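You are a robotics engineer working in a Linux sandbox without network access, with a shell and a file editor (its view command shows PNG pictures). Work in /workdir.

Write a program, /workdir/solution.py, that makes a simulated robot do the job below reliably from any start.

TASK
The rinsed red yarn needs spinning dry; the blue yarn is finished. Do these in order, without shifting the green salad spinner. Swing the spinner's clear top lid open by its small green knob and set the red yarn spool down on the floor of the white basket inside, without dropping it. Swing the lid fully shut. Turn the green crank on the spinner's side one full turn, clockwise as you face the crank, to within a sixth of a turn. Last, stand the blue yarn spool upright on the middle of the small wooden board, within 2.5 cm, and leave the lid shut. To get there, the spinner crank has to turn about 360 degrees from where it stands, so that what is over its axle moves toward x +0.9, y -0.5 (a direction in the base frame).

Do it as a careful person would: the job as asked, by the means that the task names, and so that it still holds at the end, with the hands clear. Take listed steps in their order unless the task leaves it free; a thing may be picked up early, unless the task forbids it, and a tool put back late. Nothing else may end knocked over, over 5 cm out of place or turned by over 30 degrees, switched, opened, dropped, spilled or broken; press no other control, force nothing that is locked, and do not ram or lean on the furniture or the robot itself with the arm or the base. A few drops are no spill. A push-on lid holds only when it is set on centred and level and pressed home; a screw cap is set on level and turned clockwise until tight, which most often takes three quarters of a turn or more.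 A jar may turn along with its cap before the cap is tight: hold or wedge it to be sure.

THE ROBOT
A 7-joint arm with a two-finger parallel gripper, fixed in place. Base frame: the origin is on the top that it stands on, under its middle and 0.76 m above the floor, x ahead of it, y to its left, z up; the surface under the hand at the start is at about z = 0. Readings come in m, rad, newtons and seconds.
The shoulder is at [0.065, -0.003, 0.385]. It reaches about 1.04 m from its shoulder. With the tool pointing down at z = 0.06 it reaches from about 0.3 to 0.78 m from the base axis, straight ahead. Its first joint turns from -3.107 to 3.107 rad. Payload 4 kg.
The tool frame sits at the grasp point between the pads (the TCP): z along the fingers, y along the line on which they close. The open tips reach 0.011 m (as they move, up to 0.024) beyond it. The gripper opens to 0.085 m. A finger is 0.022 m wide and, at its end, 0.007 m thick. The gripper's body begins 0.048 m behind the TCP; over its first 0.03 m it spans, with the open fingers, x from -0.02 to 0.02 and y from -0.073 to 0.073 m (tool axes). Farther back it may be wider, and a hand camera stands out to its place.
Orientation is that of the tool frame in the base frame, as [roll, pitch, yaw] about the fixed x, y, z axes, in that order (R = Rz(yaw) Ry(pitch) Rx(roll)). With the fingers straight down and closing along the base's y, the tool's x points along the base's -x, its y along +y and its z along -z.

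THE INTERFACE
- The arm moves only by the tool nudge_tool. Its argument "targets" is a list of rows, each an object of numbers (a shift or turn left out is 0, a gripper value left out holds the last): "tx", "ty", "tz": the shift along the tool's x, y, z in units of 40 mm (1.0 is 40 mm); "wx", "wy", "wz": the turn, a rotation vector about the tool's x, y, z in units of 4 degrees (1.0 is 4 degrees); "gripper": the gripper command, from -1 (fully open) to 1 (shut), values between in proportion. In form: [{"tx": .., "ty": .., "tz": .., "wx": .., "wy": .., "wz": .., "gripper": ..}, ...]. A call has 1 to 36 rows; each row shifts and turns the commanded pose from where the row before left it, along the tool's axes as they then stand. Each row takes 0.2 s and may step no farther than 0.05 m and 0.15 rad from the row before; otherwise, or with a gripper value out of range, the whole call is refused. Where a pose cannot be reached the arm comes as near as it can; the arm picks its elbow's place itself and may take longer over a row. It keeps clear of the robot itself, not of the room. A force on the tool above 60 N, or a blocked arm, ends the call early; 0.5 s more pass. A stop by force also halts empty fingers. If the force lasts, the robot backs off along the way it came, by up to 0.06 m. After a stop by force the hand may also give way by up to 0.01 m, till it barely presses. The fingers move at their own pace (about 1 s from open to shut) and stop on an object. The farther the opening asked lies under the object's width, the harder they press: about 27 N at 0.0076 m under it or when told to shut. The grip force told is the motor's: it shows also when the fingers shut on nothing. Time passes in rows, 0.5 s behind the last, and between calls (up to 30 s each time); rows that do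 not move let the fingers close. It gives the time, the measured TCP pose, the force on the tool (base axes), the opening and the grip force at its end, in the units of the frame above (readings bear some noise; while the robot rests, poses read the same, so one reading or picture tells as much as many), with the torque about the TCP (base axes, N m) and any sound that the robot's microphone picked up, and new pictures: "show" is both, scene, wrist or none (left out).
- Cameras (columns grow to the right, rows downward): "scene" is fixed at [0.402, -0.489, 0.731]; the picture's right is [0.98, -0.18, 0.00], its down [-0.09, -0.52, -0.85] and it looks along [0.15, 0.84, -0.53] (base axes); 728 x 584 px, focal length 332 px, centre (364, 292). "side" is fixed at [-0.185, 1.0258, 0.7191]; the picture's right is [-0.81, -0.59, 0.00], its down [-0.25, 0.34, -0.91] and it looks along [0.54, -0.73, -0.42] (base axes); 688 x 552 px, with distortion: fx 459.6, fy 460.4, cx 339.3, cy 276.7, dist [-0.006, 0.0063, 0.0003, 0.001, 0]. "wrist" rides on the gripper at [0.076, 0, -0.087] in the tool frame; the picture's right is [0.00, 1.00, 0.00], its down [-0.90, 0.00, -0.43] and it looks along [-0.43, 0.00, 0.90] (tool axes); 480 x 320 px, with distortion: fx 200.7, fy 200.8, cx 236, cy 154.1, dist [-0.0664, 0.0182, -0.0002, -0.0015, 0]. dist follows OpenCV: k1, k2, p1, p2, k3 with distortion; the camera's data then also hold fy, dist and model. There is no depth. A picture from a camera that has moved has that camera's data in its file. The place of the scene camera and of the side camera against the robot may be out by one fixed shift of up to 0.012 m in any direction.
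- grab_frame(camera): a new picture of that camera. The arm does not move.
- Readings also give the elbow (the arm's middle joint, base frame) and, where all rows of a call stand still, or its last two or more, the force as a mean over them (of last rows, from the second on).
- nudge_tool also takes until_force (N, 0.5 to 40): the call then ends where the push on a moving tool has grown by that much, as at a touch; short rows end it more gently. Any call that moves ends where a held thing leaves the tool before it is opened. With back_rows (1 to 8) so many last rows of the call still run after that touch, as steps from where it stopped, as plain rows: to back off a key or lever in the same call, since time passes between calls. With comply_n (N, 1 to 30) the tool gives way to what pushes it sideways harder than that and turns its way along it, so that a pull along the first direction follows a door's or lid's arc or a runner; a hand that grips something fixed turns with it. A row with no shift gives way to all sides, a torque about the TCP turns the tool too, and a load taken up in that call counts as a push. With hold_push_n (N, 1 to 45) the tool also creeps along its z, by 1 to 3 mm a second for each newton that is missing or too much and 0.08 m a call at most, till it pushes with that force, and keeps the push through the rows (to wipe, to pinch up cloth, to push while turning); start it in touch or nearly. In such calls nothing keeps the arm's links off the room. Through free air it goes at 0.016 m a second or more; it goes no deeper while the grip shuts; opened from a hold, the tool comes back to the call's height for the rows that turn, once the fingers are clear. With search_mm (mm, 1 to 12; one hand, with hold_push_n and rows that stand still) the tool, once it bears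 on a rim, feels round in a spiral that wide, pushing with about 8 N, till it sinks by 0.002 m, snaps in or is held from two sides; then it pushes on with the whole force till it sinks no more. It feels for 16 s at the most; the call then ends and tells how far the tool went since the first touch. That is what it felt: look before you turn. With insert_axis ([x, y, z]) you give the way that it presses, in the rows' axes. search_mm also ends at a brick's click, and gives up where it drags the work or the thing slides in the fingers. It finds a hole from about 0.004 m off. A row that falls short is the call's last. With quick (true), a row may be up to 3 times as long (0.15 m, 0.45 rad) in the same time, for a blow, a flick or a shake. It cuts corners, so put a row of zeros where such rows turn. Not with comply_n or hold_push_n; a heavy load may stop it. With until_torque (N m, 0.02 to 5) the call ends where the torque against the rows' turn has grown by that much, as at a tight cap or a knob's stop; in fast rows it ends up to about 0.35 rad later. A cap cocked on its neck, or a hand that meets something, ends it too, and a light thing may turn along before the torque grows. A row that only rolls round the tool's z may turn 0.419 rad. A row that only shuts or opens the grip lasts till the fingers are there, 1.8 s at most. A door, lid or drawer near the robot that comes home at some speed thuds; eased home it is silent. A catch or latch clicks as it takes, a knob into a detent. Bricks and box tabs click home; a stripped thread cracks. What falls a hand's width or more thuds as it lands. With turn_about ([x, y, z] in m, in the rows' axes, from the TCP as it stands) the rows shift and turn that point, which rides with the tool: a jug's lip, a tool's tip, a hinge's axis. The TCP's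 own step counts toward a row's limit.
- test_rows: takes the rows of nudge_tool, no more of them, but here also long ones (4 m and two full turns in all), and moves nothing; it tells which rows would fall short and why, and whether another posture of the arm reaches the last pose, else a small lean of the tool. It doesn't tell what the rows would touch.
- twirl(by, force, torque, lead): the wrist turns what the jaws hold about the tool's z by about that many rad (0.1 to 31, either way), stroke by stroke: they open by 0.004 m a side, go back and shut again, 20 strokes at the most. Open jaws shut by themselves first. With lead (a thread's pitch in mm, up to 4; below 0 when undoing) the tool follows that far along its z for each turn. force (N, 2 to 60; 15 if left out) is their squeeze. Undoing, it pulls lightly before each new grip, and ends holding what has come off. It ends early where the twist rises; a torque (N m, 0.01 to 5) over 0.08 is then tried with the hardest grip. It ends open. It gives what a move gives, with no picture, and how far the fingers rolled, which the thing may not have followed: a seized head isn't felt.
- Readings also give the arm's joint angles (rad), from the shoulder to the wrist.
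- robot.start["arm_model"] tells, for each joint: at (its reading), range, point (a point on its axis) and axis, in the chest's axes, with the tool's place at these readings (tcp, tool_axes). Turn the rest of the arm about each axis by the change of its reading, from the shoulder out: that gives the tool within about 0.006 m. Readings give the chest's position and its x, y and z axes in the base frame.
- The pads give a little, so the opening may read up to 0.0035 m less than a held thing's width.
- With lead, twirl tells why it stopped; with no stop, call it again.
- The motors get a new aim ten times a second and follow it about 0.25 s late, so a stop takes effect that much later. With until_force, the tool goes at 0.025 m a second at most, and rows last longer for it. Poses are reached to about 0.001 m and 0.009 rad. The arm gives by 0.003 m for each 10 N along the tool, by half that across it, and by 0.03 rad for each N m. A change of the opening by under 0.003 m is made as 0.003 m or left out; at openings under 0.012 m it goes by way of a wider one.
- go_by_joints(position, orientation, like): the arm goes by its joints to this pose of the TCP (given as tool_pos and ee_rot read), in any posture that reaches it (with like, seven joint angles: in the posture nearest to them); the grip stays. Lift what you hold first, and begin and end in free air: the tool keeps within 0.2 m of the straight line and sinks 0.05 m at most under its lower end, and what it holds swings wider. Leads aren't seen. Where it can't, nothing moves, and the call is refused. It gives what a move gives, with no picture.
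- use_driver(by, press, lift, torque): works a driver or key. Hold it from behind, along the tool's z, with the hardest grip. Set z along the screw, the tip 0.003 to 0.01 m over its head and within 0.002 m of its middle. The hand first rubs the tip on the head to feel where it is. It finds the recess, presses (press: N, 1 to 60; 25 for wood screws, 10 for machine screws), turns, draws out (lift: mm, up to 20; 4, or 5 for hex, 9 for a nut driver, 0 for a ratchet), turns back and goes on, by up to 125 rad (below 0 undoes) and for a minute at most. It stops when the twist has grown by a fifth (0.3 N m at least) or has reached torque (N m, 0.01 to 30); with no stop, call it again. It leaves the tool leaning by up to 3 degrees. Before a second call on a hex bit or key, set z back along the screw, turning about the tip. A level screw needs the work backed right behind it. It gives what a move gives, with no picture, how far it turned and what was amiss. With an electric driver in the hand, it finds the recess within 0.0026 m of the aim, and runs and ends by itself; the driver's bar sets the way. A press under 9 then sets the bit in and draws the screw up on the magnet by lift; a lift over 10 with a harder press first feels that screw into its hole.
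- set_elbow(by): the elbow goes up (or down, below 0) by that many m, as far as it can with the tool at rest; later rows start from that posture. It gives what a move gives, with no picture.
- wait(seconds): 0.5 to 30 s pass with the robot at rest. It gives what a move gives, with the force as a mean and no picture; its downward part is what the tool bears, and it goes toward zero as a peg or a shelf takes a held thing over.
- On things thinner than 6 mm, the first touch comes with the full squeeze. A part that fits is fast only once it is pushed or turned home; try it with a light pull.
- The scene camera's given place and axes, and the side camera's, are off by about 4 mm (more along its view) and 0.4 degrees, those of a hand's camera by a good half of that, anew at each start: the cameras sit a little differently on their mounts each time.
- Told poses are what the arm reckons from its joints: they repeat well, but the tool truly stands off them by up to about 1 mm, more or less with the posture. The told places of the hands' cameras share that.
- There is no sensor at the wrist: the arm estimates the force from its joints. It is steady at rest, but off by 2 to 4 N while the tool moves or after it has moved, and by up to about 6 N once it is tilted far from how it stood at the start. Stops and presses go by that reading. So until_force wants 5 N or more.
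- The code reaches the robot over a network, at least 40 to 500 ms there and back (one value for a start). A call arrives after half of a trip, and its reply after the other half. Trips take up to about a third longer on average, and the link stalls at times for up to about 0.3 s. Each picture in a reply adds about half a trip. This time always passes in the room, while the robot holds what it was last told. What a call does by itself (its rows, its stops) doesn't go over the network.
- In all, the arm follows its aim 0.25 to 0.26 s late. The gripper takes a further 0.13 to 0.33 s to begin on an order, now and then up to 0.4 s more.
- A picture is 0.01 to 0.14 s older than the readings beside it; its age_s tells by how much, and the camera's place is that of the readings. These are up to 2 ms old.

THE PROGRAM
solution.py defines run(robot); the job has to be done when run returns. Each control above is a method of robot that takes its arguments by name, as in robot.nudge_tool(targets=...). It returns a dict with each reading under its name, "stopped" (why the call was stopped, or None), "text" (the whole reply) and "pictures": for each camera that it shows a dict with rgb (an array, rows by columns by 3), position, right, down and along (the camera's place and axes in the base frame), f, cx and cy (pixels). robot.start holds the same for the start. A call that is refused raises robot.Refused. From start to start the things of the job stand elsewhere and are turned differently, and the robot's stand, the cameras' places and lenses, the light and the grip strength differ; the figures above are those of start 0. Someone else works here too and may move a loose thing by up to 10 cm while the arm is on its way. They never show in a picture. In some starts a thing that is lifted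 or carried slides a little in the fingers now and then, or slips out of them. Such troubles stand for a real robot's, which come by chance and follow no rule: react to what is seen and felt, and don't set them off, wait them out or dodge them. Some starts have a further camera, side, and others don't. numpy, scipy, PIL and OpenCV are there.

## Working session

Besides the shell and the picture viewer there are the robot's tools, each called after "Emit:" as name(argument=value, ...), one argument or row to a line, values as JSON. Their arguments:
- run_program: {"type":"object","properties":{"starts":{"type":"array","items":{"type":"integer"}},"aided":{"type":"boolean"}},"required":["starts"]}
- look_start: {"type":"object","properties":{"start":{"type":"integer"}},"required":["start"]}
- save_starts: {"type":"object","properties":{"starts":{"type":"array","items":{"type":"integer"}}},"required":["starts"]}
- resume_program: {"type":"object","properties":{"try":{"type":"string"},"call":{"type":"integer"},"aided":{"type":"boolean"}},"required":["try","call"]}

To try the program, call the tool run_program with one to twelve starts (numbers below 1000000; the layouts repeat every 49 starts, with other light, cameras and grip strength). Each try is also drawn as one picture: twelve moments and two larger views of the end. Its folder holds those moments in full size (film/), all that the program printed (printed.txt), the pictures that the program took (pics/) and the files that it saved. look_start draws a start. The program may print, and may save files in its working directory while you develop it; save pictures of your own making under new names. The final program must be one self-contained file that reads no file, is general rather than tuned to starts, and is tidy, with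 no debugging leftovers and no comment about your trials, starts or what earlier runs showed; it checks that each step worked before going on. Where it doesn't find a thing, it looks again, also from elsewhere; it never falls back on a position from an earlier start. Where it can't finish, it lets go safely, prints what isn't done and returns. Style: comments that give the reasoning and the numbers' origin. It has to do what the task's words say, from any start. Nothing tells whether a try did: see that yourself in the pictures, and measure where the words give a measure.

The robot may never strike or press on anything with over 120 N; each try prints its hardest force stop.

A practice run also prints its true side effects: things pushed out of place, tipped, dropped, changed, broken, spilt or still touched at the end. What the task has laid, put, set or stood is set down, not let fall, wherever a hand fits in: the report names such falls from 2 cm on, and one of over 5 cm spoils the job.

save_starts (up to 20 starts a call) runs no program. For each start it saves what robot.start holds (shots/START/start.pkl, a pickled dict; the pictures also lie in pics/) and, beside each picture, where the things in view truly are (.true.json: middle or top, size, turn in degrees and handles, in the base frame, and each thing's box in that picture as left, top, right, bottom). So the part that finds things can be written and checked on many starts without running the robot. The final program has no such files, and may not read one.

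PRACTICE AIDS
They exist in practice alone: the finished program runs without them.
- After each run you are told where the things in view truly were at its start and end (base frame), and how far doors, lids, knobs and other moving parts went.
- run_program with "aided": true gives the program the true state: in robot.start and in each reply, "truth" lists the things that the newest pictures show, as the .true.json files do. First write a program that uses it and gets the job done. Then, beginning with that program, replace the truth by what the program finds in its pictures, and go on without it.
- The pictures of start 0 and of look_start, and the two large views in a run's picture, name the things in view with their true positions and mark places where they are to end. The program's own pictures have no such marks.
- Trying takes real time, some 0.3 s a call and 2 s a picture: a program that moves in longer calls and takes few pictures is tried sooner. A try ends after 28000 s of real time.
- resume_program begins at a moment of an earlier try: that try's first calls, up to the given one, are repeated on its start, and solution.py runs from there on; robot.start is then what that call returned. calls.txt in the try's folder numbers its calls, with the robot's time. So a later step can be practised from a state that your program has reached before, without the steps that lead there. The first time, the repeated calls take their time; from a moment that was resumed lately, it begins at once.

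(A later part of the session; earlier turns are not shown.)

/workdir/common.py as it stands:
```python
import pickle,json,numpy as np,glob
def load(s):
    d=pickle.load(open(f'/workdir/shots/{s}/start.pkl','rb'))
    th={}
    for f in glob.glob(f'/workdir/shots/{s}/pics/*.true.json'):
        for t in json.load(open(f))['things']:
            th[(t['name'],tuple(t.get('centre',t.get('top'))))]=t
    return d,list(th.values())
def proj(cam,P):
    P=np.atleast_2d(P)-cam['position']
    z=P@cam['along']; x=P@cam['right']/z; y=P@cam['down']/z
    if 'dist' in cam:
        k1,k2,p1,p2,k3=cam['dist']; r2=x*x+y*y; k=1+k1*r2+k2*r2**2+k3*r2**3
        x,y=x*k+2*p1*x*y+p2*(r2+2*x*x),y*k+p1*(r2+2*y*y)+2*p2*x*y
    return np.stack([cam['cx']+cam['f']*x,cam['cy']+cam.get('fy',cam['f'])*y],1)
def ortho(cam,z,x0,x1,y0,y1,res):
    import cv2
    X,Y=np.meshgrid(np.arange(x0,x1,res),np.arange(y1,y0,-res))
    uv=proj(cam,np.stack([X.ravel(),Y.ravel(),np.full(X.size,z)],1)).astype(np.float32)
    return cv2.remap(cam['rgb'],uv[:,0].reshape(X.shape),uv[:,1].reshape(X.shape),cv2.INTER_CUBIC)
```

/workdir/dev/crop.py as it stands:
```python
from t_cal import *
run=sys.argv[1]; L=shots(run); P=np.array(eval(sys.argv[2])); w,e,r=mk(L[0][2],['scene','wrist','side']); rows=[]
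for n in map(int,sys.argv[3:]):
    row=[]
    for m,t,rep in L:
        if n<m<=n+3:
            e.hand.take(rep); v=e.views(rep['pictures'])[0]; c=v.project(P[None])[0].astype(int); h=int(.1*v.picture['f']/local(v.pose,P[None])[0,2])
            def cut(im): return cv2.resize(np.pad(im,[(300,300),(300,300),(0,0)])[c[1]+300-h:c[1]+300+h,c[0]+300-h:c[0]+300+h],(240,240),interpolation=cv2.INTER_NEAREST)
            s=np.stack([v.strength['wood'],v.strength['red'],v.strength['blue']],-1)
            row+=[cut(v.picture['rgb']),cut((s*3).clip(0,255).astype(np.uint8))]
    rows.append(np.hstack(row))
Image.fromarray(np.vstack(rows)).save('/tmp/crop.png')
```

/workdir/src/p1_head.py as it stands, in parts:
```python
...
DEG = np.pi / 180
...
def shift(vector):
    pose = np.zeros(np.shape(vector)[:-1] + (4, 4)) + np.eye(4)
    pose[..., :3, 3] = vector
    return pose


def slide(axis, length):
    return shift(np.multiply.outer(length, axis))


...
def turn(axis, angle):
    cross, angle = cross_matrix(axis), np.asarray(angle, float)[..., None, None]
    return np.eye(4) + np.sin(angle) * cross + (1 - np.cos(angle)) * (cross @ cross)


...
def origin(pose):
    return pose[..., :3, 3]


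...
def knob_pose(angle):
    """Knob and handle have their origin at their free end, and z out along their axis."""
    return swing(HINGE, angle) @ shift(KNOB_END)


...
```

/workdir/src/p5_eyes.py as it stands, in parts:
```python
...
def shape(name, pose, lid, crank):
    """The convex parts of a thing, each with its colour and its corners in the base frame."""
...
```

Emit:
run_program(
  starts=[34,35,735024,160],
)

```text
start 34: the program ran to its end; ended at 1168 s after 501 calls; force stops 0; side effects: none; picture: runs/020_start34/film.png
truly, at the start (base frame, m): spinner lid middle [0.458, 0.031, 0.246], turned to -0.0 degrees (shut 0.0, open 95.0); yarn spool middle [0.695, 0.13, 0.045], turned -17.0 degrees; spinner crank middle [0.624, 0.085, 0.045], turned to -0.0 degrees (shut 0.0, open 360.0); yarn spool middle [0.749, -0.169, 0.045], turned 163.0 degrees; breakfast board middle [0.715, 0.28, 0.006], turned 178.0 degrees
truly, at the end (base frame, m): spinner lid middle [0.415, 0.165, 0.382], turned to 90.9 degrees (shut 0.0, open 95.0); yarn spool middle [0.639, 0.161, 0.03], turned 99.0 degrees; spinner crank middle [0.622, 0.084, 0.045], turned to 0.0 degrees (shut 0.0, open 360.0); yarn spool middle [0.749, -0.169, 0.045], turned 163.0 degrees; breakfast board middle [0.715, 0.28, 0.006], turned 178.0 degrees; spinner basket middle [0.455, 0.033, 0.146], turned to 0.0 degrees (shut 0.0, open 360.0); salad spinner middle [0.457, 0.036, 0.125], turned 17.0 degrees
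truly, parts that move: spinner lid turns from 0 (shut) to 95 (open) degrees: -0 at the start, -0 to 90.9 on the way, 90.9 at the end; spinner crank turns from 0 (shut) to 360 (open) degrees: -0 at the start, -0 to -0 on the way, 0 at the end; spinner basket turns from 0 (shut) to 360 (open) degrees: -0 at the start, -0 to -0 on the way, 0 at the end; spinner basket turns from 0 (shut) to 360 (open) degrees: -0 at the start, -0 to -0 on the way, 0 at the end; spinner basket turns from 0 (shut) to 360 (open) degrees: 0 at the start, 0 to 0 on the way, 0 at the end
Trying to set the red spool into the basket: things do not stay in their places.
Trying to set the red spool into the basket: things do not stay in their places.
Trying to set the red spool into the basket: things do not stay in their places.
Trying to set the red spool into the basket: things do not stay in their places.
Trying to set the red spool into the basket: things do not stay in their places.
Not done: set the red spool into the basket; shut the lid; turn the crank; stand the blue spool on the board.

start 35: the program ran to its end; ended at 387 s after 196 calls; force stops 0; side effects: none; picture: runs/020_start35/film.png
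truly, at the start (base frame, m): spinner lid middle [0.396, 0.166, 0.246], turned to -0.0 degrees (shut 0.0, open 95.0); yarn spool middle [0.697, 0.13, 0.045], turned -60.0 degrees; spinner basket top [0.394, 0.165, 0.119], turned 123.0 degrees; spinner crank middle [0.299, 0.311, 0.045], turned to -0.0 degrees (shut 0.0, open 360.0); yarn spool middle [0.507, -0.114, 0.045], turned -170.0 degrees; breakfast board middle [0.846, -0.079, 0.006], turned -43.0 degrees; spinner basket middle [0.394, 0.165, 0.146], turned to -0.0 degrees (shut 0.0, open 360.0)
truly, at the end (base frame, m): spinner lid middle [0.393, 0.165, 0.246], turned to -0.0 degrees (shut 0.0, open 95.0); yarn spool middle [0.392, 0.173, 0.164], turned -15.0 degrees; spinner crank middle [0.294, 0.309, 0.045], turned to 352.6 degrees (shut 0.0, open 360.0); yarn spool middle [0.847, -0.078, 0.057], turned -66.0 degrees; breakfast board middle [0.846, -0.079, 0.006], turned -43.0 degrees
truly, parts that move: spinner lid turns from 0 (shut) to 95 (open) degrees: -0 at the start, -0 to 91.6 on the way, -0 at the end; spinner crank turns from 0 (shut) to 360 (open) degrees: -0 at the start, -1.6 to 352.6 on the way, 352.6 at the end; spinner basket turns from 0 (shut) to 360 (open) degrees: -0 at the start, -0 to -0 on the way, 0 at the end; spinner basket turns from 0 (shut) to 360 (open) degrees: 0 at the start, 0 to 0 on the way, 0 at the end; spinner basket turns from 0 (shut) to 360 (open) degrees: 0 at the start, 0 to 2115.4 on the way, 2115.4 at the end; spinner basket turns from 0 (shut) to 360 (open) degrees: 0 at the start, -9.6 to 319 on the way, 318.2 at the end; spinner basket turns from 0 (shut) to 360 (open) degrees: 675.1 at the start, 675.1 to 675.7 on the way, 675.7 at the end;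 spinner basket turns from 0 (shut) to 360 (open) degrees: 1029.8 at the start, 1029.8 to 1029.8 on the way, 1029.8 at the end
All done.

start 735024: the program ran to its end; ended at 420 s after 199 calls; force stops 0; side effects: none; picture: runs/020_start735024/film.png
truly, at the start (base frame, m): spinner lid middle [0.569, 0.293, 0.246], turned to -0.0 degrees (shut 0.0, open 95.0); yarn spool middle [0.805, 0.128, 0.045], turned -13.0 degrees; spinner basket top [0.569, 0.291, 0.119], turned -175.0 degrees; spinner crank middle [0.395, 0.276, 0.045], turned to -0.0 degrees (shut 0.0, open 360.0); yarn spool middle [0.696, -0.036, 0.045], turned 147.0 degrees; breakfast board middle [0.919, 0.006, 0.006], turned 118.0 degrees
truly, at the end (base frame, m): spinner lid middle [0.572, 0.292, 0.246], turned to -0.0 degrees (shut 0.0, open 95.0); yarn spool middle [0.579, 0.275, 0.164], turned -137.0 degrees; spinner crank middle [0.398, 0.274, 0.045], turned to 360.5 degrees (shut 0.0, open 360.0); yarn spool middle [0.919, 0.006, 0.057], turned 98.0 degrees; breakfast board middle [0.919, 0.006, 0.006], turned 118.0 degrees; spinner basket middle [0.572, 0.289, 0.146], turned to 2163.1 degrees (shut 0.0, open 360.0)
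truly, parts that move: spinner lid turns from 0 (shut) to 95 (open) degrees: -0 at the start, -0 to 91.5 on the way, -0 at the end; spinner crank turns from 0 (shut) to 360 (open) degrees: -0 at the start, -0 to 360.5 on the way, 360.5 at the end; spinner basket turns from 0 (shut) to 360 (open) degrees: -0 at the start, -0 to 2163.1 on the way, 2163.1 at the end; spinner basket turns from 0 (shut) to 360 (open) degrees: -0 at the start, -0 to 1057.3 on the way, 1057.3 at the end; spinner basket turns from 0 (shut) to 360 (open) degrees: -0 at the start, -0 to -0 on the way, -0 at the end; spinner basket turns from 0 (shut) to 360 (open) degrees: 1444.3 at the start, 1444.3 to 1449.3 on the way, 1449.3 at the end; spinner basket turns from 0 (shut) to 360 (open) degrees: 1802.7 at the start, 1802.7 to 1804.7 on the way, 1804.7 at the end
All done.

start 160: the program ran to its end; ended at 454 s after 212 calls; force stops 0; side effects: none; picture: runs/020_start160/film.png
truly, at the start (base frame, m): spinner lid middle [0.672, 0.175, 0.246], turned to -0.0 degrees (shut 0.0, open 95.0); yarn spool middle [0.612, -0.083, 0.045], turned 161.0 degrees; spinner crank middle [0.555, 0.304, 0.045], turned to -0.0 degrees (shut 0.0, open 360.0); yarn spool middle [0.392, 0.066, 0.045], turned 48.0 degrees; breakfast board middle [0.363, -0.407, 0.006], turned -43.0 degrees
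truly, at the end (base frame, m): spinner lid middle [0.673, 0.175, 0.246], turned to -0.0 degrees (shut 0.0, open 95.0); yarn spool middle [0.668, 0.167, 0.164], turned -54.0 degrees; spinner crank middle [0.55, 0.299, 0.045], turned to 352.5 degrees (shut 0.0, open 360.0); yarn spool middle [0.366, -0.408, 0.057], turned 89.0 degrees; breakfast board middle [0.363, -0.407, 0.006], turned -43.0 degrees
truly, parts that move: spinner lid turns from 0 (shut) to 95 (open) degrees: -0 at the start, -0 to 91.1 on the way, -0 at the end; spinner crank turns from 0 (shut) to 360 (open) degrees: -0 at the start, -0.1 to 352.5 on the way, 352.5 at the end; spinner basket turns from 0 (shut) to 360 (open) degrees: -0 at the start, -0 to -0 on the way, -0 at the end; spinner basket turns from 0 (shut) to 360 (open) degrees: -0 at the start, -0.4 to 2115.2 on the way, 2115.2 at the end; spinner basket turns from 0 (shut) to 360 (open) degrees: -0 at the start, -0.4 to -0 on the way, -0.4 at the end; spinner basket turns from 0 (shut) to 360 (open) degrees: -0.4 at the start, -0.4 to -0.4 on the way, -0.4 at the end; spinner basket turns from 0 (shut) to 360 (open) degrees: 701.1 at the start, 701.1 to 702.3 on the way, 702.3 at the end; spinner basket turns from 0 (shut) to 360 (open) degrees: 1060.1 at the start, 1060.1 to 1431.3 on the way, 1430.9 at the end
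Trying to stand the blue spool on the board: the blue spool does not stand on the middle of the board.
All done.
```

```bash
cd /workdir && grep -n -E 'INJECT|SCENARIO' runs/020_start34/log.txt; awk '/load_red/{f=1} f' runs/020_start34/log.txt | sed -E 's/ q \[.*\] elb/ elb/' | cut -c1-170 | head -90
```

```text
2:SCENARIO ['drop3 red', 'drop3 blue']
674:INJECT drop red
46 load_red/fetch/inspect/close_by/viewpoints/travel go_by 0 t 110.3 [0.4763, 0.1593, 0.6439] F [1.0, 1.2, 1.0] op 0.0499 0.0 elb 0.001  
47 load_red/fetch/inspect/close_by/viewpoints/travel go_by 0 t 112.5 [0.5627, 0.124, 0.5029] F [0.0, 3.0, 0.0] op 0.0499 0.1 elb 0.002  
48 load_red/fetch/inspect/close_by/viewpoints/travel go_by 0 t 114.7 [0.6301, 0.1789, 0.4361] F [-0.8, 1.4, -0.3] op 0.0499 0.0 elb 0.003  
49 load_red/fetch/inspect/close_by/viewpoints/travel go_by 0 t 116.9 [0.6916, 0.2592, 0.5172] F [0.0, -1.1, 0.6] op 0.0499 0.0 elb 0.006  
50 load_red/fetch/inspect/close_by/viewpoints/travel go_by 0 t 118.7 [0.7235, 0.1267, 0.3437] F [-0.5, -0.9, 1.4] op 0.0499 0.0 elb 0.002  
51 load_red/fetch/inspect/close_by/viewpoints/travel go_by 0 t 120.4 [0.6978, 0.0034, 0.2125] F [0.2, -2.4, 0.7] op 0.0499 0.0 elb 0.002  
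   fit spinner OK 3 [ 0.4547  0.0307 -0.0001] yaw 16.7 tilt 0 d 0.3 lid 91.6 crank -0.3 bo 75/82 hi 53/70 ge 38/62 kn 22/38 ha 85/85 
   fit board OK 3 [ 0.7149  0.2787 -0.0001] yaw 88.1 tilt 0 d 5.0  bo 196/226 
   fit red spool OK 3 [0.6944 0.1288 0.0449] yaw -179.0 tilt 0 d 4.1  to 86/86 fo 33/33 ya 82/89 
   fit blue spool OK 3 [ 0.7355 -0.1705  0.0449] yaw 60.5 tilt 0 d 0.8  to 43/48 fo 18/20 ya 53/59 
55 load_red/fetch/pick nudge 1 t 123.8 [0.6979, 0.0037, 0.2123] F [0.3, -2.3, 0.8] op 0.0853 0.1 elb 0.000  
56 load_red/fetch/pick/approach/approach/travel go_by 0 t 128.6 [0.8102, 0.1007, 0.341] F [0.0, -1.1, 0.1] op 0.0853 0.1 elb 0.002  
57 load_red/fetch/pick/approach/approach/travel go_by 0 t 130.7 [0.6844, 0.1243, 0.1726] F [0.0, 0.4, 0.3] op 0.0853 0.1 elb 0.002  
   fit spinner OK 3 [ 0.4551  0.0309 -0.0001] yaw 16.9 tilt 0 d 0.5 lid 91.5 crank -0.0 bo 94/107 hi 41/52 ge 29/53 kn 17/22 ha 79/79 
   fit board OK 3 [ 0.7149  0.2798 -0.0001] yaw 88.1 tilt 0 d 1.0  bo 199/226 
   fit red spool OK 3 [0.6947 0.1294 0.0449] yaw -179.0 tilt 0 d 0.7  to 103/114 fo 28/28 ya 68/69 
   fit blue spool OK 3 [ 0.7474 -0.171   0.0449] yaw 60.5 tilt 0 d 11.8  to 53/57 fo 36/38 ya 65/100 
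61 load_red/fetch/pick nudge 11 t 137.4 [0.6943, 0.1293, 0.0733] F [-1.0, -0.8, 1.5] op 0.0853 0.1 elb 0.002  
62 load_red/fetch/pick nudge 1 t 139.6 [0.6944, 0.1294, 0.0741] F [-0.9, -0.3, 3.9] op 0.0592 35.1 elb 0.000  
63 load_red/fetch/pick nudge 7 t 141.6 [0.6941, 0.1296, 0.1531] F [-0.1, 0.0, 0.0] op 0.0592 35.0 elb 0.002  
64 load_red/put/approach/approach/travel go_by 0 t 145.5 [0.7961, -0.0563, 0.252] F [-0.4, 0.7, -0.3] op 0.0592 35.1 elb 0.003  
65 load_red/put/approach/approach/travel go_by 0 t 148.2 [0.8185, -0.2745, 0.4141] F [0.1, 3.0, -0.4] op 0.0592 35.2 elb 0.001  
66 load_red/put/approach/approach/travel go_by 0 t 150.3 [0.6675, -0.1082, 0.3508] F [-0.1, 1.7, -0.4] op 0.0592 35.1 elb 0.006  
67 load_red/put/approach/approach/travel go_by 0 t 152.3 [0.4548, 0.0315, 0.3426] F [0.0, -0.4, 0.4] op 0.0592 35.4 elb 0.006  
   fit red spool OK 3 [0.4553 0.0304 0.3102] yaw -55.6 tilt 0 d 4.2  to 60/60 fo 44/44 ya 56/58 
   fit spinner NO 3 [ 0.4549  0.0306 -0.0001] yaw 16.6 tilt 0 d 0.4 lid 91.6 crank -0.0 bo 71/75 hi 59/107 ge 27/33 kn 9/26 ha 50/50 
   fit spinner NO 3 [ 0.4549  0.0306 -0.0001] yaw 16.6 tilt 0 d 0.4 lid 91.6 crank -0.0 bo 71/75 hi 59/107 ge 27/33 kn 9/26 ha 50/50 
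   fit spinner NO 3 [ 0.4549  0.0307 -0.0001] yaw 16.6 tilt 0 d 4.1 lid 91.6 crank -0.0 bo 71/75 hi 59/107 ge 27/33 kn 9/26 ha 50/50 
   fit spinner NO 3 [ 0.4549  0.0307 -0.0001] yaw 16.6 tilt 0 d 4.4 lid 91.6 crank -0.0 bo 71/75 hi 59/107 ge 27/33 kn 9/26 ha 50/50 
   fit board OK 3 [ 0.7146  0.2797 -0.0001] yaw 88.2 tilt 0 d 0.3  bo 198/236 
   fit blue spool OK 3 [ 0.7436 -0.1709  0.0449] yaw 60.5 tilt 0 d 3.7  to 64/68 fo 18/19 ya 54/62 
71 load_red/put/approach/approach/check/inspect/close_by/viewpoints/travel go_by 0 t 164.2 [0.4056, -0.0506, 0.3947] F [-0.4, -1.1, -0.5] op 0.0592 35.3 elb 0.001  
72 load_red/put/approach/approach/check/inspect/close_by/viewpoints/travel go_by 0 t 171.0 [0.3883, -0.0645, 0.4416] F [0.1, -2.8, 0.2] op 0.0592 34.9 elb 0.005  
   fit red spool OK 3 [ 0.3964 -0.0412  0.4226] yaw 98.4 tilt 54 d 2.6  to 40/62 fo 45/53 ya 27/56 
   fit spinner OK 3 [ 0.4547  0.0308 -0.0001] yaw 16.8 tilt 0 d 0.4 lid 91.6 crank 0.7 bo 71/75 hi 67/100 ge 27/33 kn 18/38 ha 50/50 
   fit board OK 3 [ 0.7101  0.2769 -0.0001] yaw 88.2 tilt 0 d 5.3  bo 158/160 
   fit blue spool OK 3 [ 0.7375 -0.1709  0.0449] yaw 60.5 tilt 0 d 6.2  to 51/55 fo 19/20 ya 52/59 
76 load_red/put/approach/approach/travel go_by 0 t 177.0 [0.41, -0.1183, 0.4315] F [0.4, -0.5, 0.0] op 0.0592 35.7 elb 0.001  
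77 load_red/put/approach/approach/travel go_by 0 t 181.0 [0.4543, 0.0305, 0.3452] F [-0.2, -0.7, 0.6] op 0.0592 34.7 elb 0.004  
   fit red spool OK 3 [0.4544 0.0284 0.3122] yaw -101.5 tilt 0 d 3.2  to 55/67 fo 42/42 ya 64/65 
   fit spinner NO 3 [ 0.4549  0.0307 -0.0001] yaw 16.6 tilt 0 d 0.2 lid 91.8 crank 0.2 bo 71/75 hi 61/117 ge 27/33 kn 8/25 ha 50/50 
   fit spinner NO 3 [ 0.4549  0.0307 -0.0001] yaw 16.6 tilt 0 d 0.2 lid 91.7 crank 0.2 bo 71/75 hi 61/117 ge 27/33 kn 8/24 ha 50/50 
   fit spinner NO 3 [ 0.4549  0.0307 -0.0001] yaw 16.6 tilt 0 d 3.8 lid 91.8 crank 0.2 bo 71/75 hi 61/117 ge 27/33 kn 8/24 ha 50/50 
   fit spinner NO 3 [ 0.4549  0.0307 -0.0001] yaw 16.6 tilt 0 d 3.9 lid 91.7 crank 0.2 bo 71/75 hi 61/117 ge 27/33 kn 8/24 ha 50/50 
   fit board OK 3 [ 0.7103  0.2792 -0.0001] yaw 88.1 tilt 0 d 2.3  bo 160/167 
   fit blue spool OK 3 [ 0.7463 -0.1703  0.0449] yaw 60.5 tilt 0 d 8.8  to 81/85 fo 24/24 ya 73/84 
81 load_red/put/approach/approach/check/inspect/close_by/viewpoints/travel go_by 0 t 194.8 [0.4007, -0.019, 0.3693] F [-0.5, -1.8, 0.7] op 0.0592 35.1 elb 0.004  
82 load_red/put/approach/approach/check/inspect/close_by/viewpoints/travel go_by 0 t 198.9 [0.4025, -0.0658, 0.4428] F [-0.6, -2.3, 0.5] op 0.0592 35.3 elb 0.001  
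   fit red spool OK 3 [ 0.4138 -0.0444  0.4238] yaw 61.3 tilt 54 d 4.1  to 44/60 fo 50/53 ya 36/52 
   fit spinner OK 3 [ 0.4547  0.0307 -0.0001] yaw 16.8 tilt 0 d 0.1 lid 91.6 crank 0.7 bo 71/75 hi 70/103 ge 26/33 kn 18/38 ha 50/50 
   fit board OK 3 [ 0.7092  0.2767 -0.0001] yaw 88.2 tilt 0 d 2.7  bo 158/160 
   fit blue spool OK 3 [ 0.7381 -0.1706  0.0449] yaw 60.5 tilt 0 d 8.2  to 51/55 fo 19/19 ya 52/61 
86 load_red/put/approach/approach/travel go_by 0 t 203.7 [0.3991, -0.1047, 0.4209] F [-0.6, -0.7, 0.3] op 0.0592 35.6 elb 0.001  
87 load_red/put/approach/approach/travel go_by 0 t 210.0 [0.4549, 0.0298, 0.3442] F [-0.1, -0.5, 0.5] op 0.0592 35.0 elb 0.004  
   fit red spool OK 3 [0.4548 0.0278 0.3117] yaw -101.1 tilt 0 d 3.6  to 55/67 fo 43/44 ya 65/66 
   fit spinner NO 3 [ 0.4549  0.0306 -0.0001] yaw 16.8 tilt 0 d 0.1 lid 91.7 crank 0.6 bo 71/75 hi 60/116 ge 27/33 kn 8/24 ha 50/50 
   fit spinner NO 3 [ 0.4549  0.0306 -0.0001] yaw 16.7 tilt 0 d 0.2 lid 91.9 crank 0.3 bo 71/75 hi 60/116 ge 27/33 kn 8/24 ha 50/50 
   fit spinner NO 3 [ 0.4549  0.0306 -0.0001] yaw 16.8 tilt 0 d 4.0 lid 91.7 crank 0.5 bo 71/75 hi 60/116 ge 27/33 kn 8/24 ha 50/50 
   fit spinner NO 3 [ 0.4549  0.0306 -0.0001] yaw 16.8 tilt 0 d 3.8 lid 91.7 crank 0.5 bo 71/75 hi 60/116 ge 27/33 kn 8/24 ha 50/50 
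   fit board OK 3 [ 0.71    0.2787 -0.0001] yaw 88.1 tilt 0 d 2.2  bo 159/168 
   fit blue spool OK 3 [ 0.7475 -0.1719  0.0449] yaw 60.5 tilt 0 d 9.5  to 84/85 fo 22/23 ya 76/84 
91 load_red/put/approach/approach/check/inspect/close_by/viewpoints/travel go_by 0 t 223.4 [0.4146, -0.0218, 0.3713] F [-1.0, -0.9, 0.1] op 0.0592 34.8 elb 0.001  
92 load_red/put/approach/approach/check/inspect/close_by/viewpoints/travel go_by 0 t 228.1 [0.4204, -0.0799, 0.4423] F [0.2, -2.4, 1.5] op 0.0592 35.6 elb 0.004  
   fit red spool OK 3 [ 0.4327 -0.0603  0.423 ] yaw 26.7 tilt 53 d 4.1  to 22/55 fo 46/52 ya 44/57 
   fit spinner NO 3 [ 0.4547  0.0308 -0.0001] yaw 16.8 tilt 0 d 0.1 lid 91.5 crank 0.7 bo 71/75 hi 71/105 ge 27/33 kn 21/62 ha 50/50 
   fit spinner NO 3 [ 0.4547  0.0308 -0.0001] yaw 16.8 tilt 0 d 0.1 lid 91.6 crank 0.6 bo 71/75 hi 71/105 ge 27/33 kn 21/62 ha 50/50 
   fit spinner NO 3 [ 0.4547  0.0308 -0.0001] yaw 16.8 tilt 0 d 4.9 lid 91.5 crank 0.7 bo 71/75 hi 72/105 ge 27/33 kn 21/62 ha 50/50 
   fit spinner NO 3 [ 0.4547  0.0308 -0.0001] yaw 16.8 tilt 0 d 4.7 lid 91.5 crank 0.7 bo 71/75 hi 72/105 ge 27/33 kn 21/62 ha 50/50 
   fit board OK 3 [ 0.7092  0.2769 -0.0001] yaw 88.2 tilt 0 d 2.0  bo 157/160 
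   fit blue spool OK 3 [ 0.7467 -0.1689  0.0449] yaw 60.5 tilt 0 d 3.1  to 92/95 fo 34/36 ya 82/92 
96 load_red/put/approach/approach/check/inspect/close_by/viewpoints/travel go_by 0 t 239.2 [0.374, -0.1564, 0.4265] F [-1.3, -0.5, 0.4] op 0.0592 35.1 elb 0.000  
97 load_red/put/approach/approach/check/inspect/close_by/viewpoints/travel go_by 0 t 241.4 [0.3633, -0.273, 0.5022] F [0.0, 1.4, -0.2] op 0.0592 35.5 elb 0.001  
98 load_red/put/approach/approach/check/inspect/close_by/viewpoints/travel go_by 0 t 243.6 [0.5586, -0.0542, 0.4997] F [-0.3, 0.8, 0.9] op 0.0592 35.1 elb 0.001  
99 load_red/put/approach/approach/check/inspect/close_by/viewpoints/travel go_by 0 t 246.5 [0.5751, 0.2853, 0.506] F [0.0, 0.3, 0.2] op 0.0592 34.8 elb 0.001  
100 load_red/put/approach/approach/check/inspect/close_by/viewpoints/travel go_by 0 t 248.6 [0.3574, 0.5986, 0.5269] F [-0.2, -2.3, 1.2] op 0.0592 35.0 elb 0.002  
101 load_red/put/approach/approach/check/inspect/close_by/viewpoints/travel go_by 0 t 251.5 [0.3705, 0.4314, 0.3699] F [-0.6, 0.9, -0.4] op 0.0592 34.8 elb 0.004  
102 load_red/put/approach/approach/check/inspect/close_by/viewpoints/travel go_by 0 t 253.6 [0.3597, 0.2563, 0.3619] F [0.7, 3.7, -0.3] op 0.0592 35.3 elb 0.005  
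   fit red spool OK 3 [0.3671 0.235  0.3389] yaw 114.1 tilt 45 d 3.1  to 64/68 fo 34/55 ya 25/37 
   fit spinner OK 3 [ 0.4547  0.0307 -0.0001] yaw 16.9 tilt 0 d 0.1 lid 91.4 crank 0.7 bo 70/74 hi 46/60 ge 32/54 kn 19/38 ha 66/67 
   fit board OK 3 [ 0.7151  0.2786 -0.0001] yaw 88.3 tilt 0 d 6.1  bo 205/234 
   fit blue spool OK 3 [ 0.7381 -0.17    0.0449] yaw 60.5 tilt 0 d 8.7  to 52/55 fo 20/20 ya 52/61 
106 load_red/put/approach/approach/travel go_by 0 t 258.3 [0.3963, 0.396, 0.3906] F [-1.2, 1.4, 0.0] op 0.0592 35.5 elb 0.006  
107 load_red/put/approach/approach/travel go_by 0 t 260.0 [0.464, 0.5124, 0.5617] F [-0.4, -1.9, -0.2] op 0.0592 35.8 elb 0.004  
108 load_red/put/approach/approach/travel go_by 0 t 262.5 [0.6344, 0.2133, 0.5558] F [0.4, -0.6, 0.1] op 0.0592 35.1 elb 0.001  
109 load_red/put/approach/approach/travel go_by 0 t 264.4 [0.6018, -0.1429, 0.5582] F [-0.3, 2.0, -0.6] op 0.0592 35.1 elb 0.004  
110 load_red/put/approach/approach/travel go_by 0 t 266.9 [0.4534, 0.0283, 0.3463] F [-0.3, 0.6, 0.1] op 0.0592 35.3 elb 0.003  
   fit red spool OK 3 [0.4525 0.0282 0.3146] yaw 44.7 tilt 0 d 1.3  to 37/62 fo 44/44 ya 42/59 
   fit spinner NO 3 [ 0.4549  0.0305 -0.0001] yaw 16.9 tilt 0 d 0.3 lid 91.6 crank 0.9 bo 71/75 hi 63/101 ge 27/33 kn 8/26 ha 50/50 
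   fit spinner NO 3 [ 0.4549  0.0305 -0.0001] yaw 16.9 tilt 0 d 0.3 lid 91.6 crank 0.9 bo 71/75 hi 63/101 ge 27/33 kn 8/26 ha 50/50 
   fit spinner NO 3 [ 0.4549  0.0305 -0.0001] yaw 16.9 tilt 0 d 3.8 lid 91.6 crank 0.9 bo 71/75 hi 63/101 ge 27/33 kn 8/26 ha 50/50 
```

```bash
cd /workdir && awk '/stand_blue/{f=1} f' runs/020_start160/log.txt | sed -E 's/ q \[.*\] elb/ elb/' | grep -v 'fit spinner OK' | cut -c1-170 | head -70
```

```text
163 stand_blue/fetch/inspect/close_by/viewpoints/travel go_by 0 t 368.2 [0.3288, 0.2016, 0.1817] F [-1.0, -0.2, -0.9] op 0.0365 0.0 elb 0.008  
   fit board OK 3 [ 0.3702 -0.4054 -0.0007] yaw -132.8 tilt 0 d 17.1  bo 143/174 
   fit blue spool OK 3 [0.3935 0.0659 0.0443] yaw -47.3 tilt 0 d 7.9  to 52/58 fo 30/34 ya 72/73 
167 stand_blue/fetch/pick nudge 1 t 372.2 [0.3289, 0.2016, 0.1815] F [-1.0, -0.2, -1.0] op 0.0851 0.0 elb 0.000  
168 stand_blue/fetch/pick/approach/approach/travel go_by 0 t 376.9 [0.2551, 0.1611, 0.1814] F [0.8, 0.3, -0.3] op 0.0851 0.1 elb 0.001  
169 stand_blue/fetch/pick/approach/approach/travel go_by 0 t 379.2 [0.3212, 0.1345, 0.1671] F [-1.0, -0.4, -0.7] op 0.0851 0.0 elb 0.001  
170 stand_blue/fetch/pick/approach/approach/travel go_by 0 t 381.6 [0.4119, 0.0594, 0.1696] F [-0.8, 0.7, -1.0] op 0.0851 0.1 elb 0.003  
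   fit board OK 3 [ 0.3732 -0.4136 -0.0007] yaw -133.0 tilt 0 d 8.7  bo 109/123 
   fit blue spool OK 3 [0.3926 0.0668 0.0443] yaw -47.3 tilt 0 d 1.3  to 121/121 fo 45/45 ya 58/92 
174 stand_blue/fetch/pick nudge 12 t 388.3 [0.3928, 0.0667, 0.0707] F [0.2, -0.1, 0.0] op 0.0851 0.2 elb 0.001  
175 stand_blue/fetch/pick nudge 1 t 390.6 [0.3929, 0.0668, 0.0712] F [0.5, 0.2, -0.3] op 0.0592 20.8 elb 0.000  
176 stand_blue/fetch/pick nudge 7 t 392.8 [0.3928, 0.0666, 0.1518] F [0.5, 1.0, -2.1] op 0.0592 20.8 elb 0.001  
177 stand_blue/put/approach/approach/travel go_by 0 t 396.7 [0.4591, -0.1565, 0.1526] F [-0.4, 0.3, -2.6] op 0.0592 20.4 elb 0.005  
178 stand_blue/put/approach/approach/travel go_by 0 t 399.8 [0.3738, -0.4132, 0.163] F [-0.3, 0.1, -1.5] op 0.0592 21.2 elb 0.003  
   fit blue spool OK 3 [ 0.3713 -0.4148  0.1357] yaw -152.9 tilt 1 d 2.3  to 73/73 fo 2/19 ya 72/92 
   fit board OK 3 [ 0.374  -0.416  -0.0007] yaw -132.9 tilt 0 d 2.5  bo 129/182 
182 stand_blue/put nudge 7 t 404.9 [0.3766, -0.4146, 0.1088] F [0.0, -1.1, -0.9] op 0.0592 20.7 elb 0.001  
183 stand_blue/put nudge 19 t 409.0 [0.3763, -0.4152, 0.0834] F [-0.5, -0.6, 1.5] op 0.0592 19.9 elb 0.000 stopped in row 17: the force on the tool changed by as much as 
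184 stand_blue/put/release nudge 1 t 410.6 [0.3764, -0.4149, 0.0833] F [0.3, -0.7, -0.1] op 0.0851 0.0 elb 0.000  
185 stand_blue/put nudge 7 t 412.7 [0.394, -0.405, 0.1808] F [0.5, -0.8, -1.0] op 0.0851 0.0 elb 0.001  
186 stand_blue/inspect/close_by/viewpoints/travel go_by 0 t 415.2 [0.4314, -0.3593, 0.2449] F [-0.2, 0.2, -1.2] op 0.0851 0.0 elb 0.002  
   fit board OK 3 [ 0.3634 -0.4077 -0.0007] yaw -132.9 tilt 0 d 13.4  bo 165/176 
   fit blue spool OK 3 [ 0.3757 -0.4171  0.0563] yaw -152.4 tilt 0 d 2.0  to 75/76 fo 0/0 ya 63/78 
190 stand_blue/fetch/inspect/close_by/viewpoints/travel go_by 0 t 418.5 [0.4325, -0.3555, 0.242] F [-0.8, 0.2, -0.8] op 0.0851 0.0 elb 0.005  
   fit board OK 3 [ 0.3638 -0.4077 -0.0007] yaw -132.9 tilt 0 d 0.4  bo 162/175 
   fit blue spool OK 3 [ 0.3763 -0.4171  0.0563] yaw -152.4 tilt 0 d 0.6  to 71/74 fo 0/0 ya 62/79 
194 stand_blue/fetch/pick/approach/approach/travel go_by 0 t 424.1 [0.3878, -0.4177, 0.1841] F [0.8, 0.3, -1.0] op 0.0851 0.0 elb 0.004  
   fit board OK 3 [ 0.3643 -0.4066 -0.0007] yaw -132.8 tilt 0 d 1.3  bo 167/178 
   fit blue spool OK 3 [ 0.3755 -0.4158  0.0563] yaw -152.4 tilt 0 d 1.5  to 74/75 fo 0/0 ya 48/75 
198 stand_blue/fetch/pick nudge 12 t 430.8 [0.3762, -0.4156, 0.0839] F [0.2, -0.2, -0.5] op 0.0851 0.1 elb 0.004  
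199 stand_blue/fetch/pick nudge 1 t 432.9 [0.3764, -0.4156, 0.0845] F [0.3, -0.1, -0.3] op 0.0592 20.9 elb 0.000  
200 stand_blue/fetch/pick nudge 7 t 435.1 [0.3746, -0.415, 0.1644] F [-1.2, -0.8, -2.8] op 0.0592 20.6 elb 0.001  
201 stand_blue/put/approach/approach/travel go_by 0 t 437.4 [0.3642, -0.4069, 0.1645] F [-0.3, -0.6, -0.9] op 0.0592 20.7 elb 0.001  
   fit blue spool OK 3 [ 0.3619 -0.4062  0.1349] yaw 172.8 tilt 0 d 2.4  to 75/75 fo 5/13 ya 60/82 
   fit board OK 3 [ 0.3642 -0.4069 -0.0007] yaw -132.8 tilt 0 d 0.3  bo 172/189 
205 stand_blue/put nudge 7 t 442.5 [0.3666, -0.4068, 0.1107] F [0.3, -0.2, -1.3] op 0.0592 20.3 elb 0.002  
206 stand_blue/put nudge 19 t 446.6 [0.3673, -0.4075, 0.0847] F [-0.9, 0.0, 0.8] op 0.0592 20.5 elb 0.000 stopped in row 17: the force on the tool changed by as much as w
207 stand_blue/put/release nudge 1 t 448.2 [0.3672, -0.4075, 0.0847] F [-0.6, -0.1, 0.3] op 0.0848 0.1 elb 0.000  
208 stand_blue/put nudge 7 t 450.4 [0.3792, -0.4075, 0.1846] F [-0.5, -0.7, -0.5] op 0.0848 0.2 elb 0.002  
209 stand_blue/inspect/close_by/viewpoints/travel go_by 0 t 452.9 [0.4343, -0.3552, 0.2429] F [-0.4, 0.5, -0.4] op 0.0848 0.1 elb 0.001  
   fit board OK 3 [ 0.3634 -0.4078 -0.0007] yaw -132.8 tilt 0 d 1.3  bo 165/176 
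   fit blue spool OK 3 [ 0.3663 -0.4092  0.0563] yaw 172.9 tilt 0 d 2.6  to 73/74 fo 0/0 ya 60/79 
cpu 68.29310438
```

View /workdir/runs/020_start34/film.png

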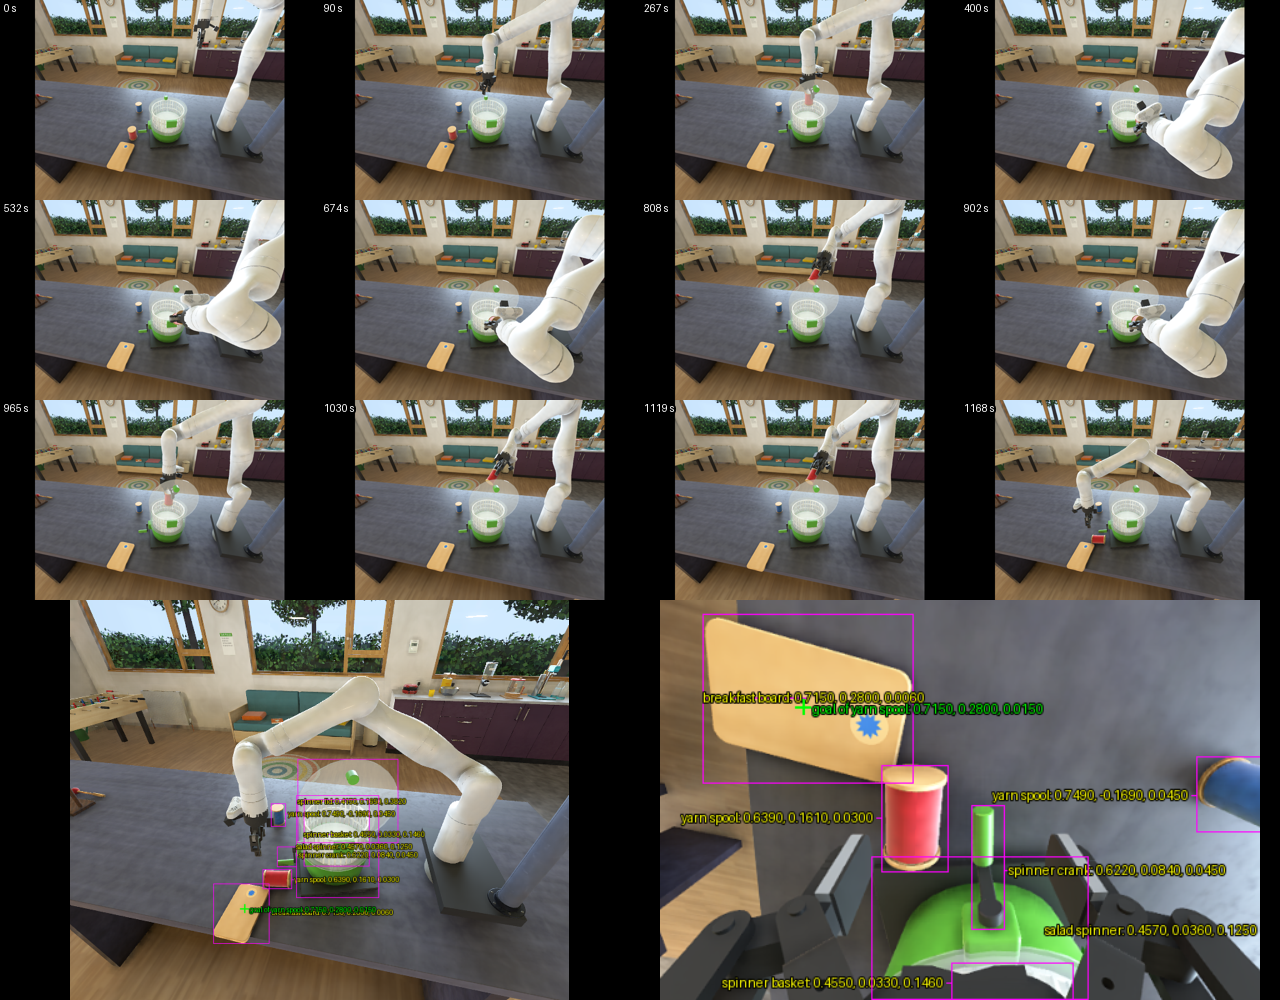

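```bash
cd /workdir/dev && sed -i 's/s=np.stack(\[v.strength\[.wood.\],v.strength\[.red.\],v.strength\[.blue.\]\],-1)/s=np.stack([v.strength["wood"],v.strength["red"]+v.strength["green"],v.strength["blue"]],-1)/' crop.py && python - <<'E'
import subprocess,numpy as np
from PIL import Image
from lib import *
k=origin(shift([.4549,.0306,0])@turn(Z,16.7*DEG)@knob_pose(91.6*DEG)@slide(Z,-.012))
ims=[]
for run,P,n in (('020_start34',k,[67,72,92]),('020_start160',[.364,-.407,.01],[178])):
    subprocess.run(['python','crop.py',run,str([float(x) for x in P]),*map(str,n)]); ims.append(np.array(Image.open('/tmp/crop.png')))
Image.fromarray(np.vstack(ims)).save('/tmp/crop.png')
E
```

```text
Traceback (most recent call last):
  File "/workdir/dev/crop.py", line 10, in <module>
    row+=[cut(v.picture['rgb']),cut((s*3).clip(0,255).astype(np.uint8))]
          ~~~^^^^^^^^^^^^^^^^^^
  File "/workdir/dev/crop.py", line 8, in cut
    def cut(im): return cv2.resize(np.pad(im,[(300,300),(300,300),(0,0)])[c[1]+300-h:c[1]+300+h,c[0]+300-h:c[0]+300+h],(240,240),interpolation=cv2.INTER_NEAREST)
                        ~~~~~~~~~~^^^^^^^^^^^^^^^^^^^^^^^^^^^^^^^^^^^^^^^^^^^^^^^^^^^^^^^^^^^^^^^^^^^^^^^^^^^^^^^^^^^^^^^^^^^^^^^^^^^^^^^^^^^^^^^^^^^^^^^^^^^^^^^
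cv2.error: OpenCV(4.12.0) /io/opencv/modules/imgproc/src/resize.cpp:4208: error: (-215:Assertion failed) !ssize.empty() in function 'resize'
```

View /tmp/crop.png

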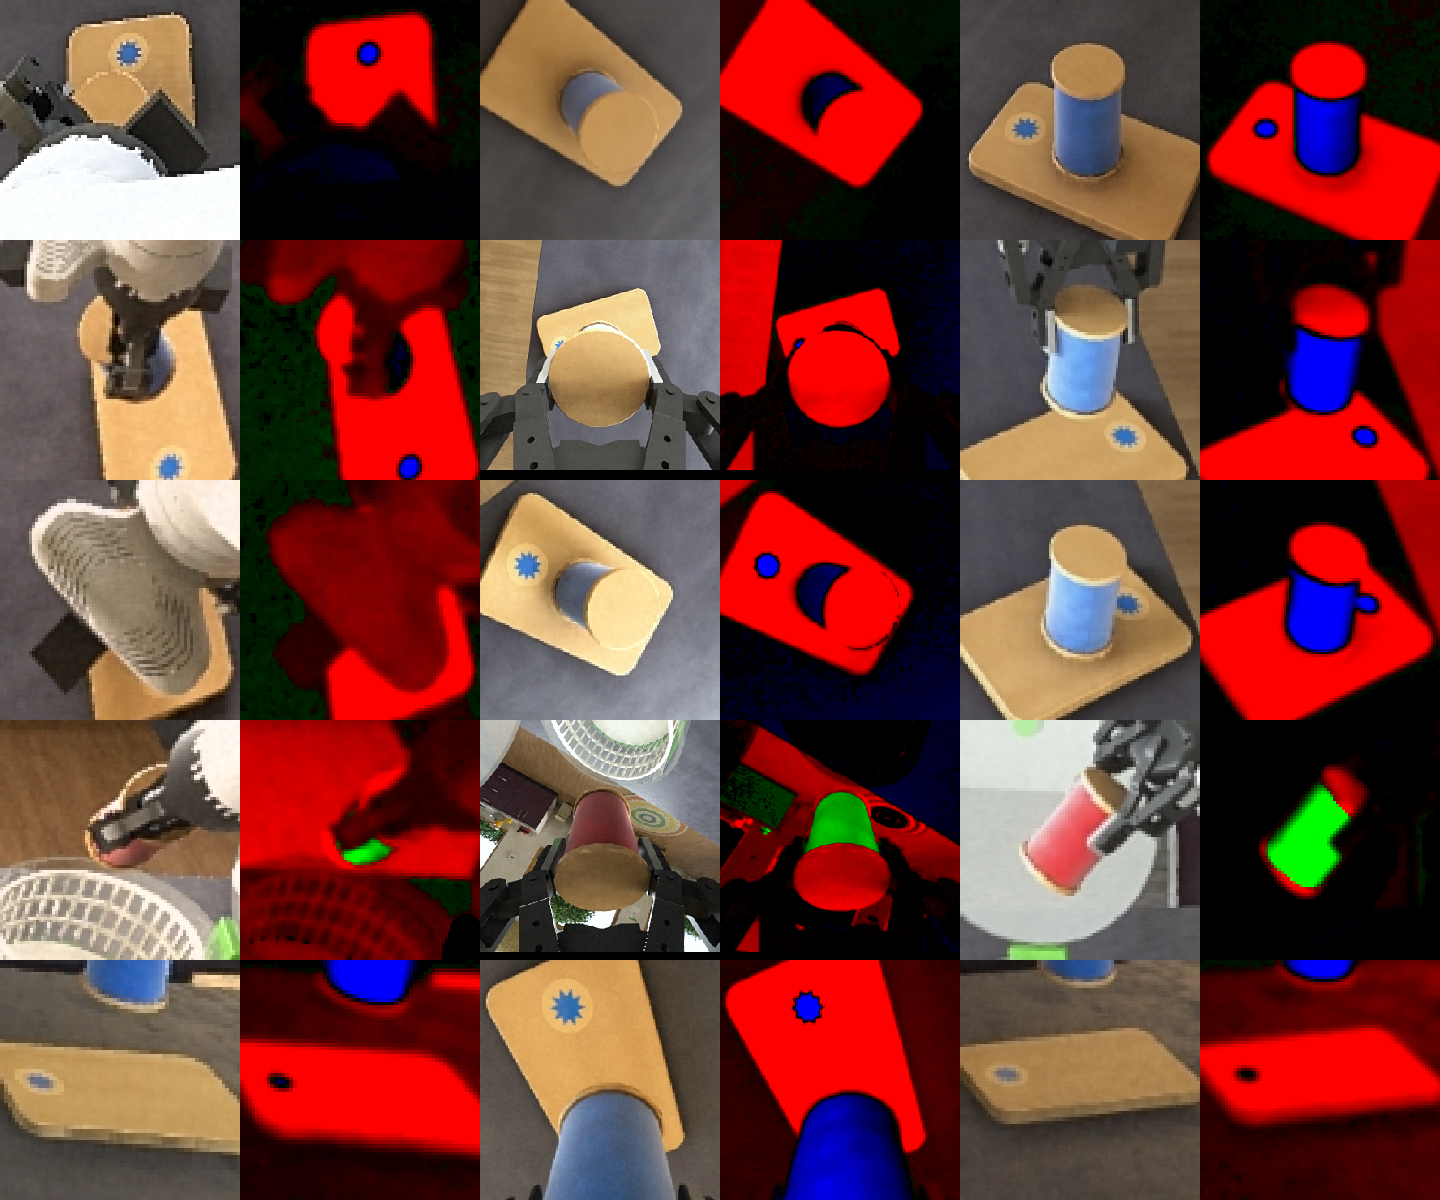

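```bash
cd /workdir/dev && python - <<'E'
s=open('crop.py').read()
s=s.replace("            def cut(im)","            H,W=v.picture['rgb'].shape[:2]; c=np.clip(c,0,[W,H]); h=int(np.clip(h,20,150))\n            def cut(im)")
open('crop.py','w').write(s)
import subprocess
from lib import *
k=origin(shift([.4549,.0306,0])@turn(Z,16.7*DEG)@knob_pose(91.6*DEG)@slide(Z,-.012))
subprocess.run(['python','crop.py','020_start34',str([float(x) for x in k]),'67','72','92'])
E
```

```text
(no output)
```

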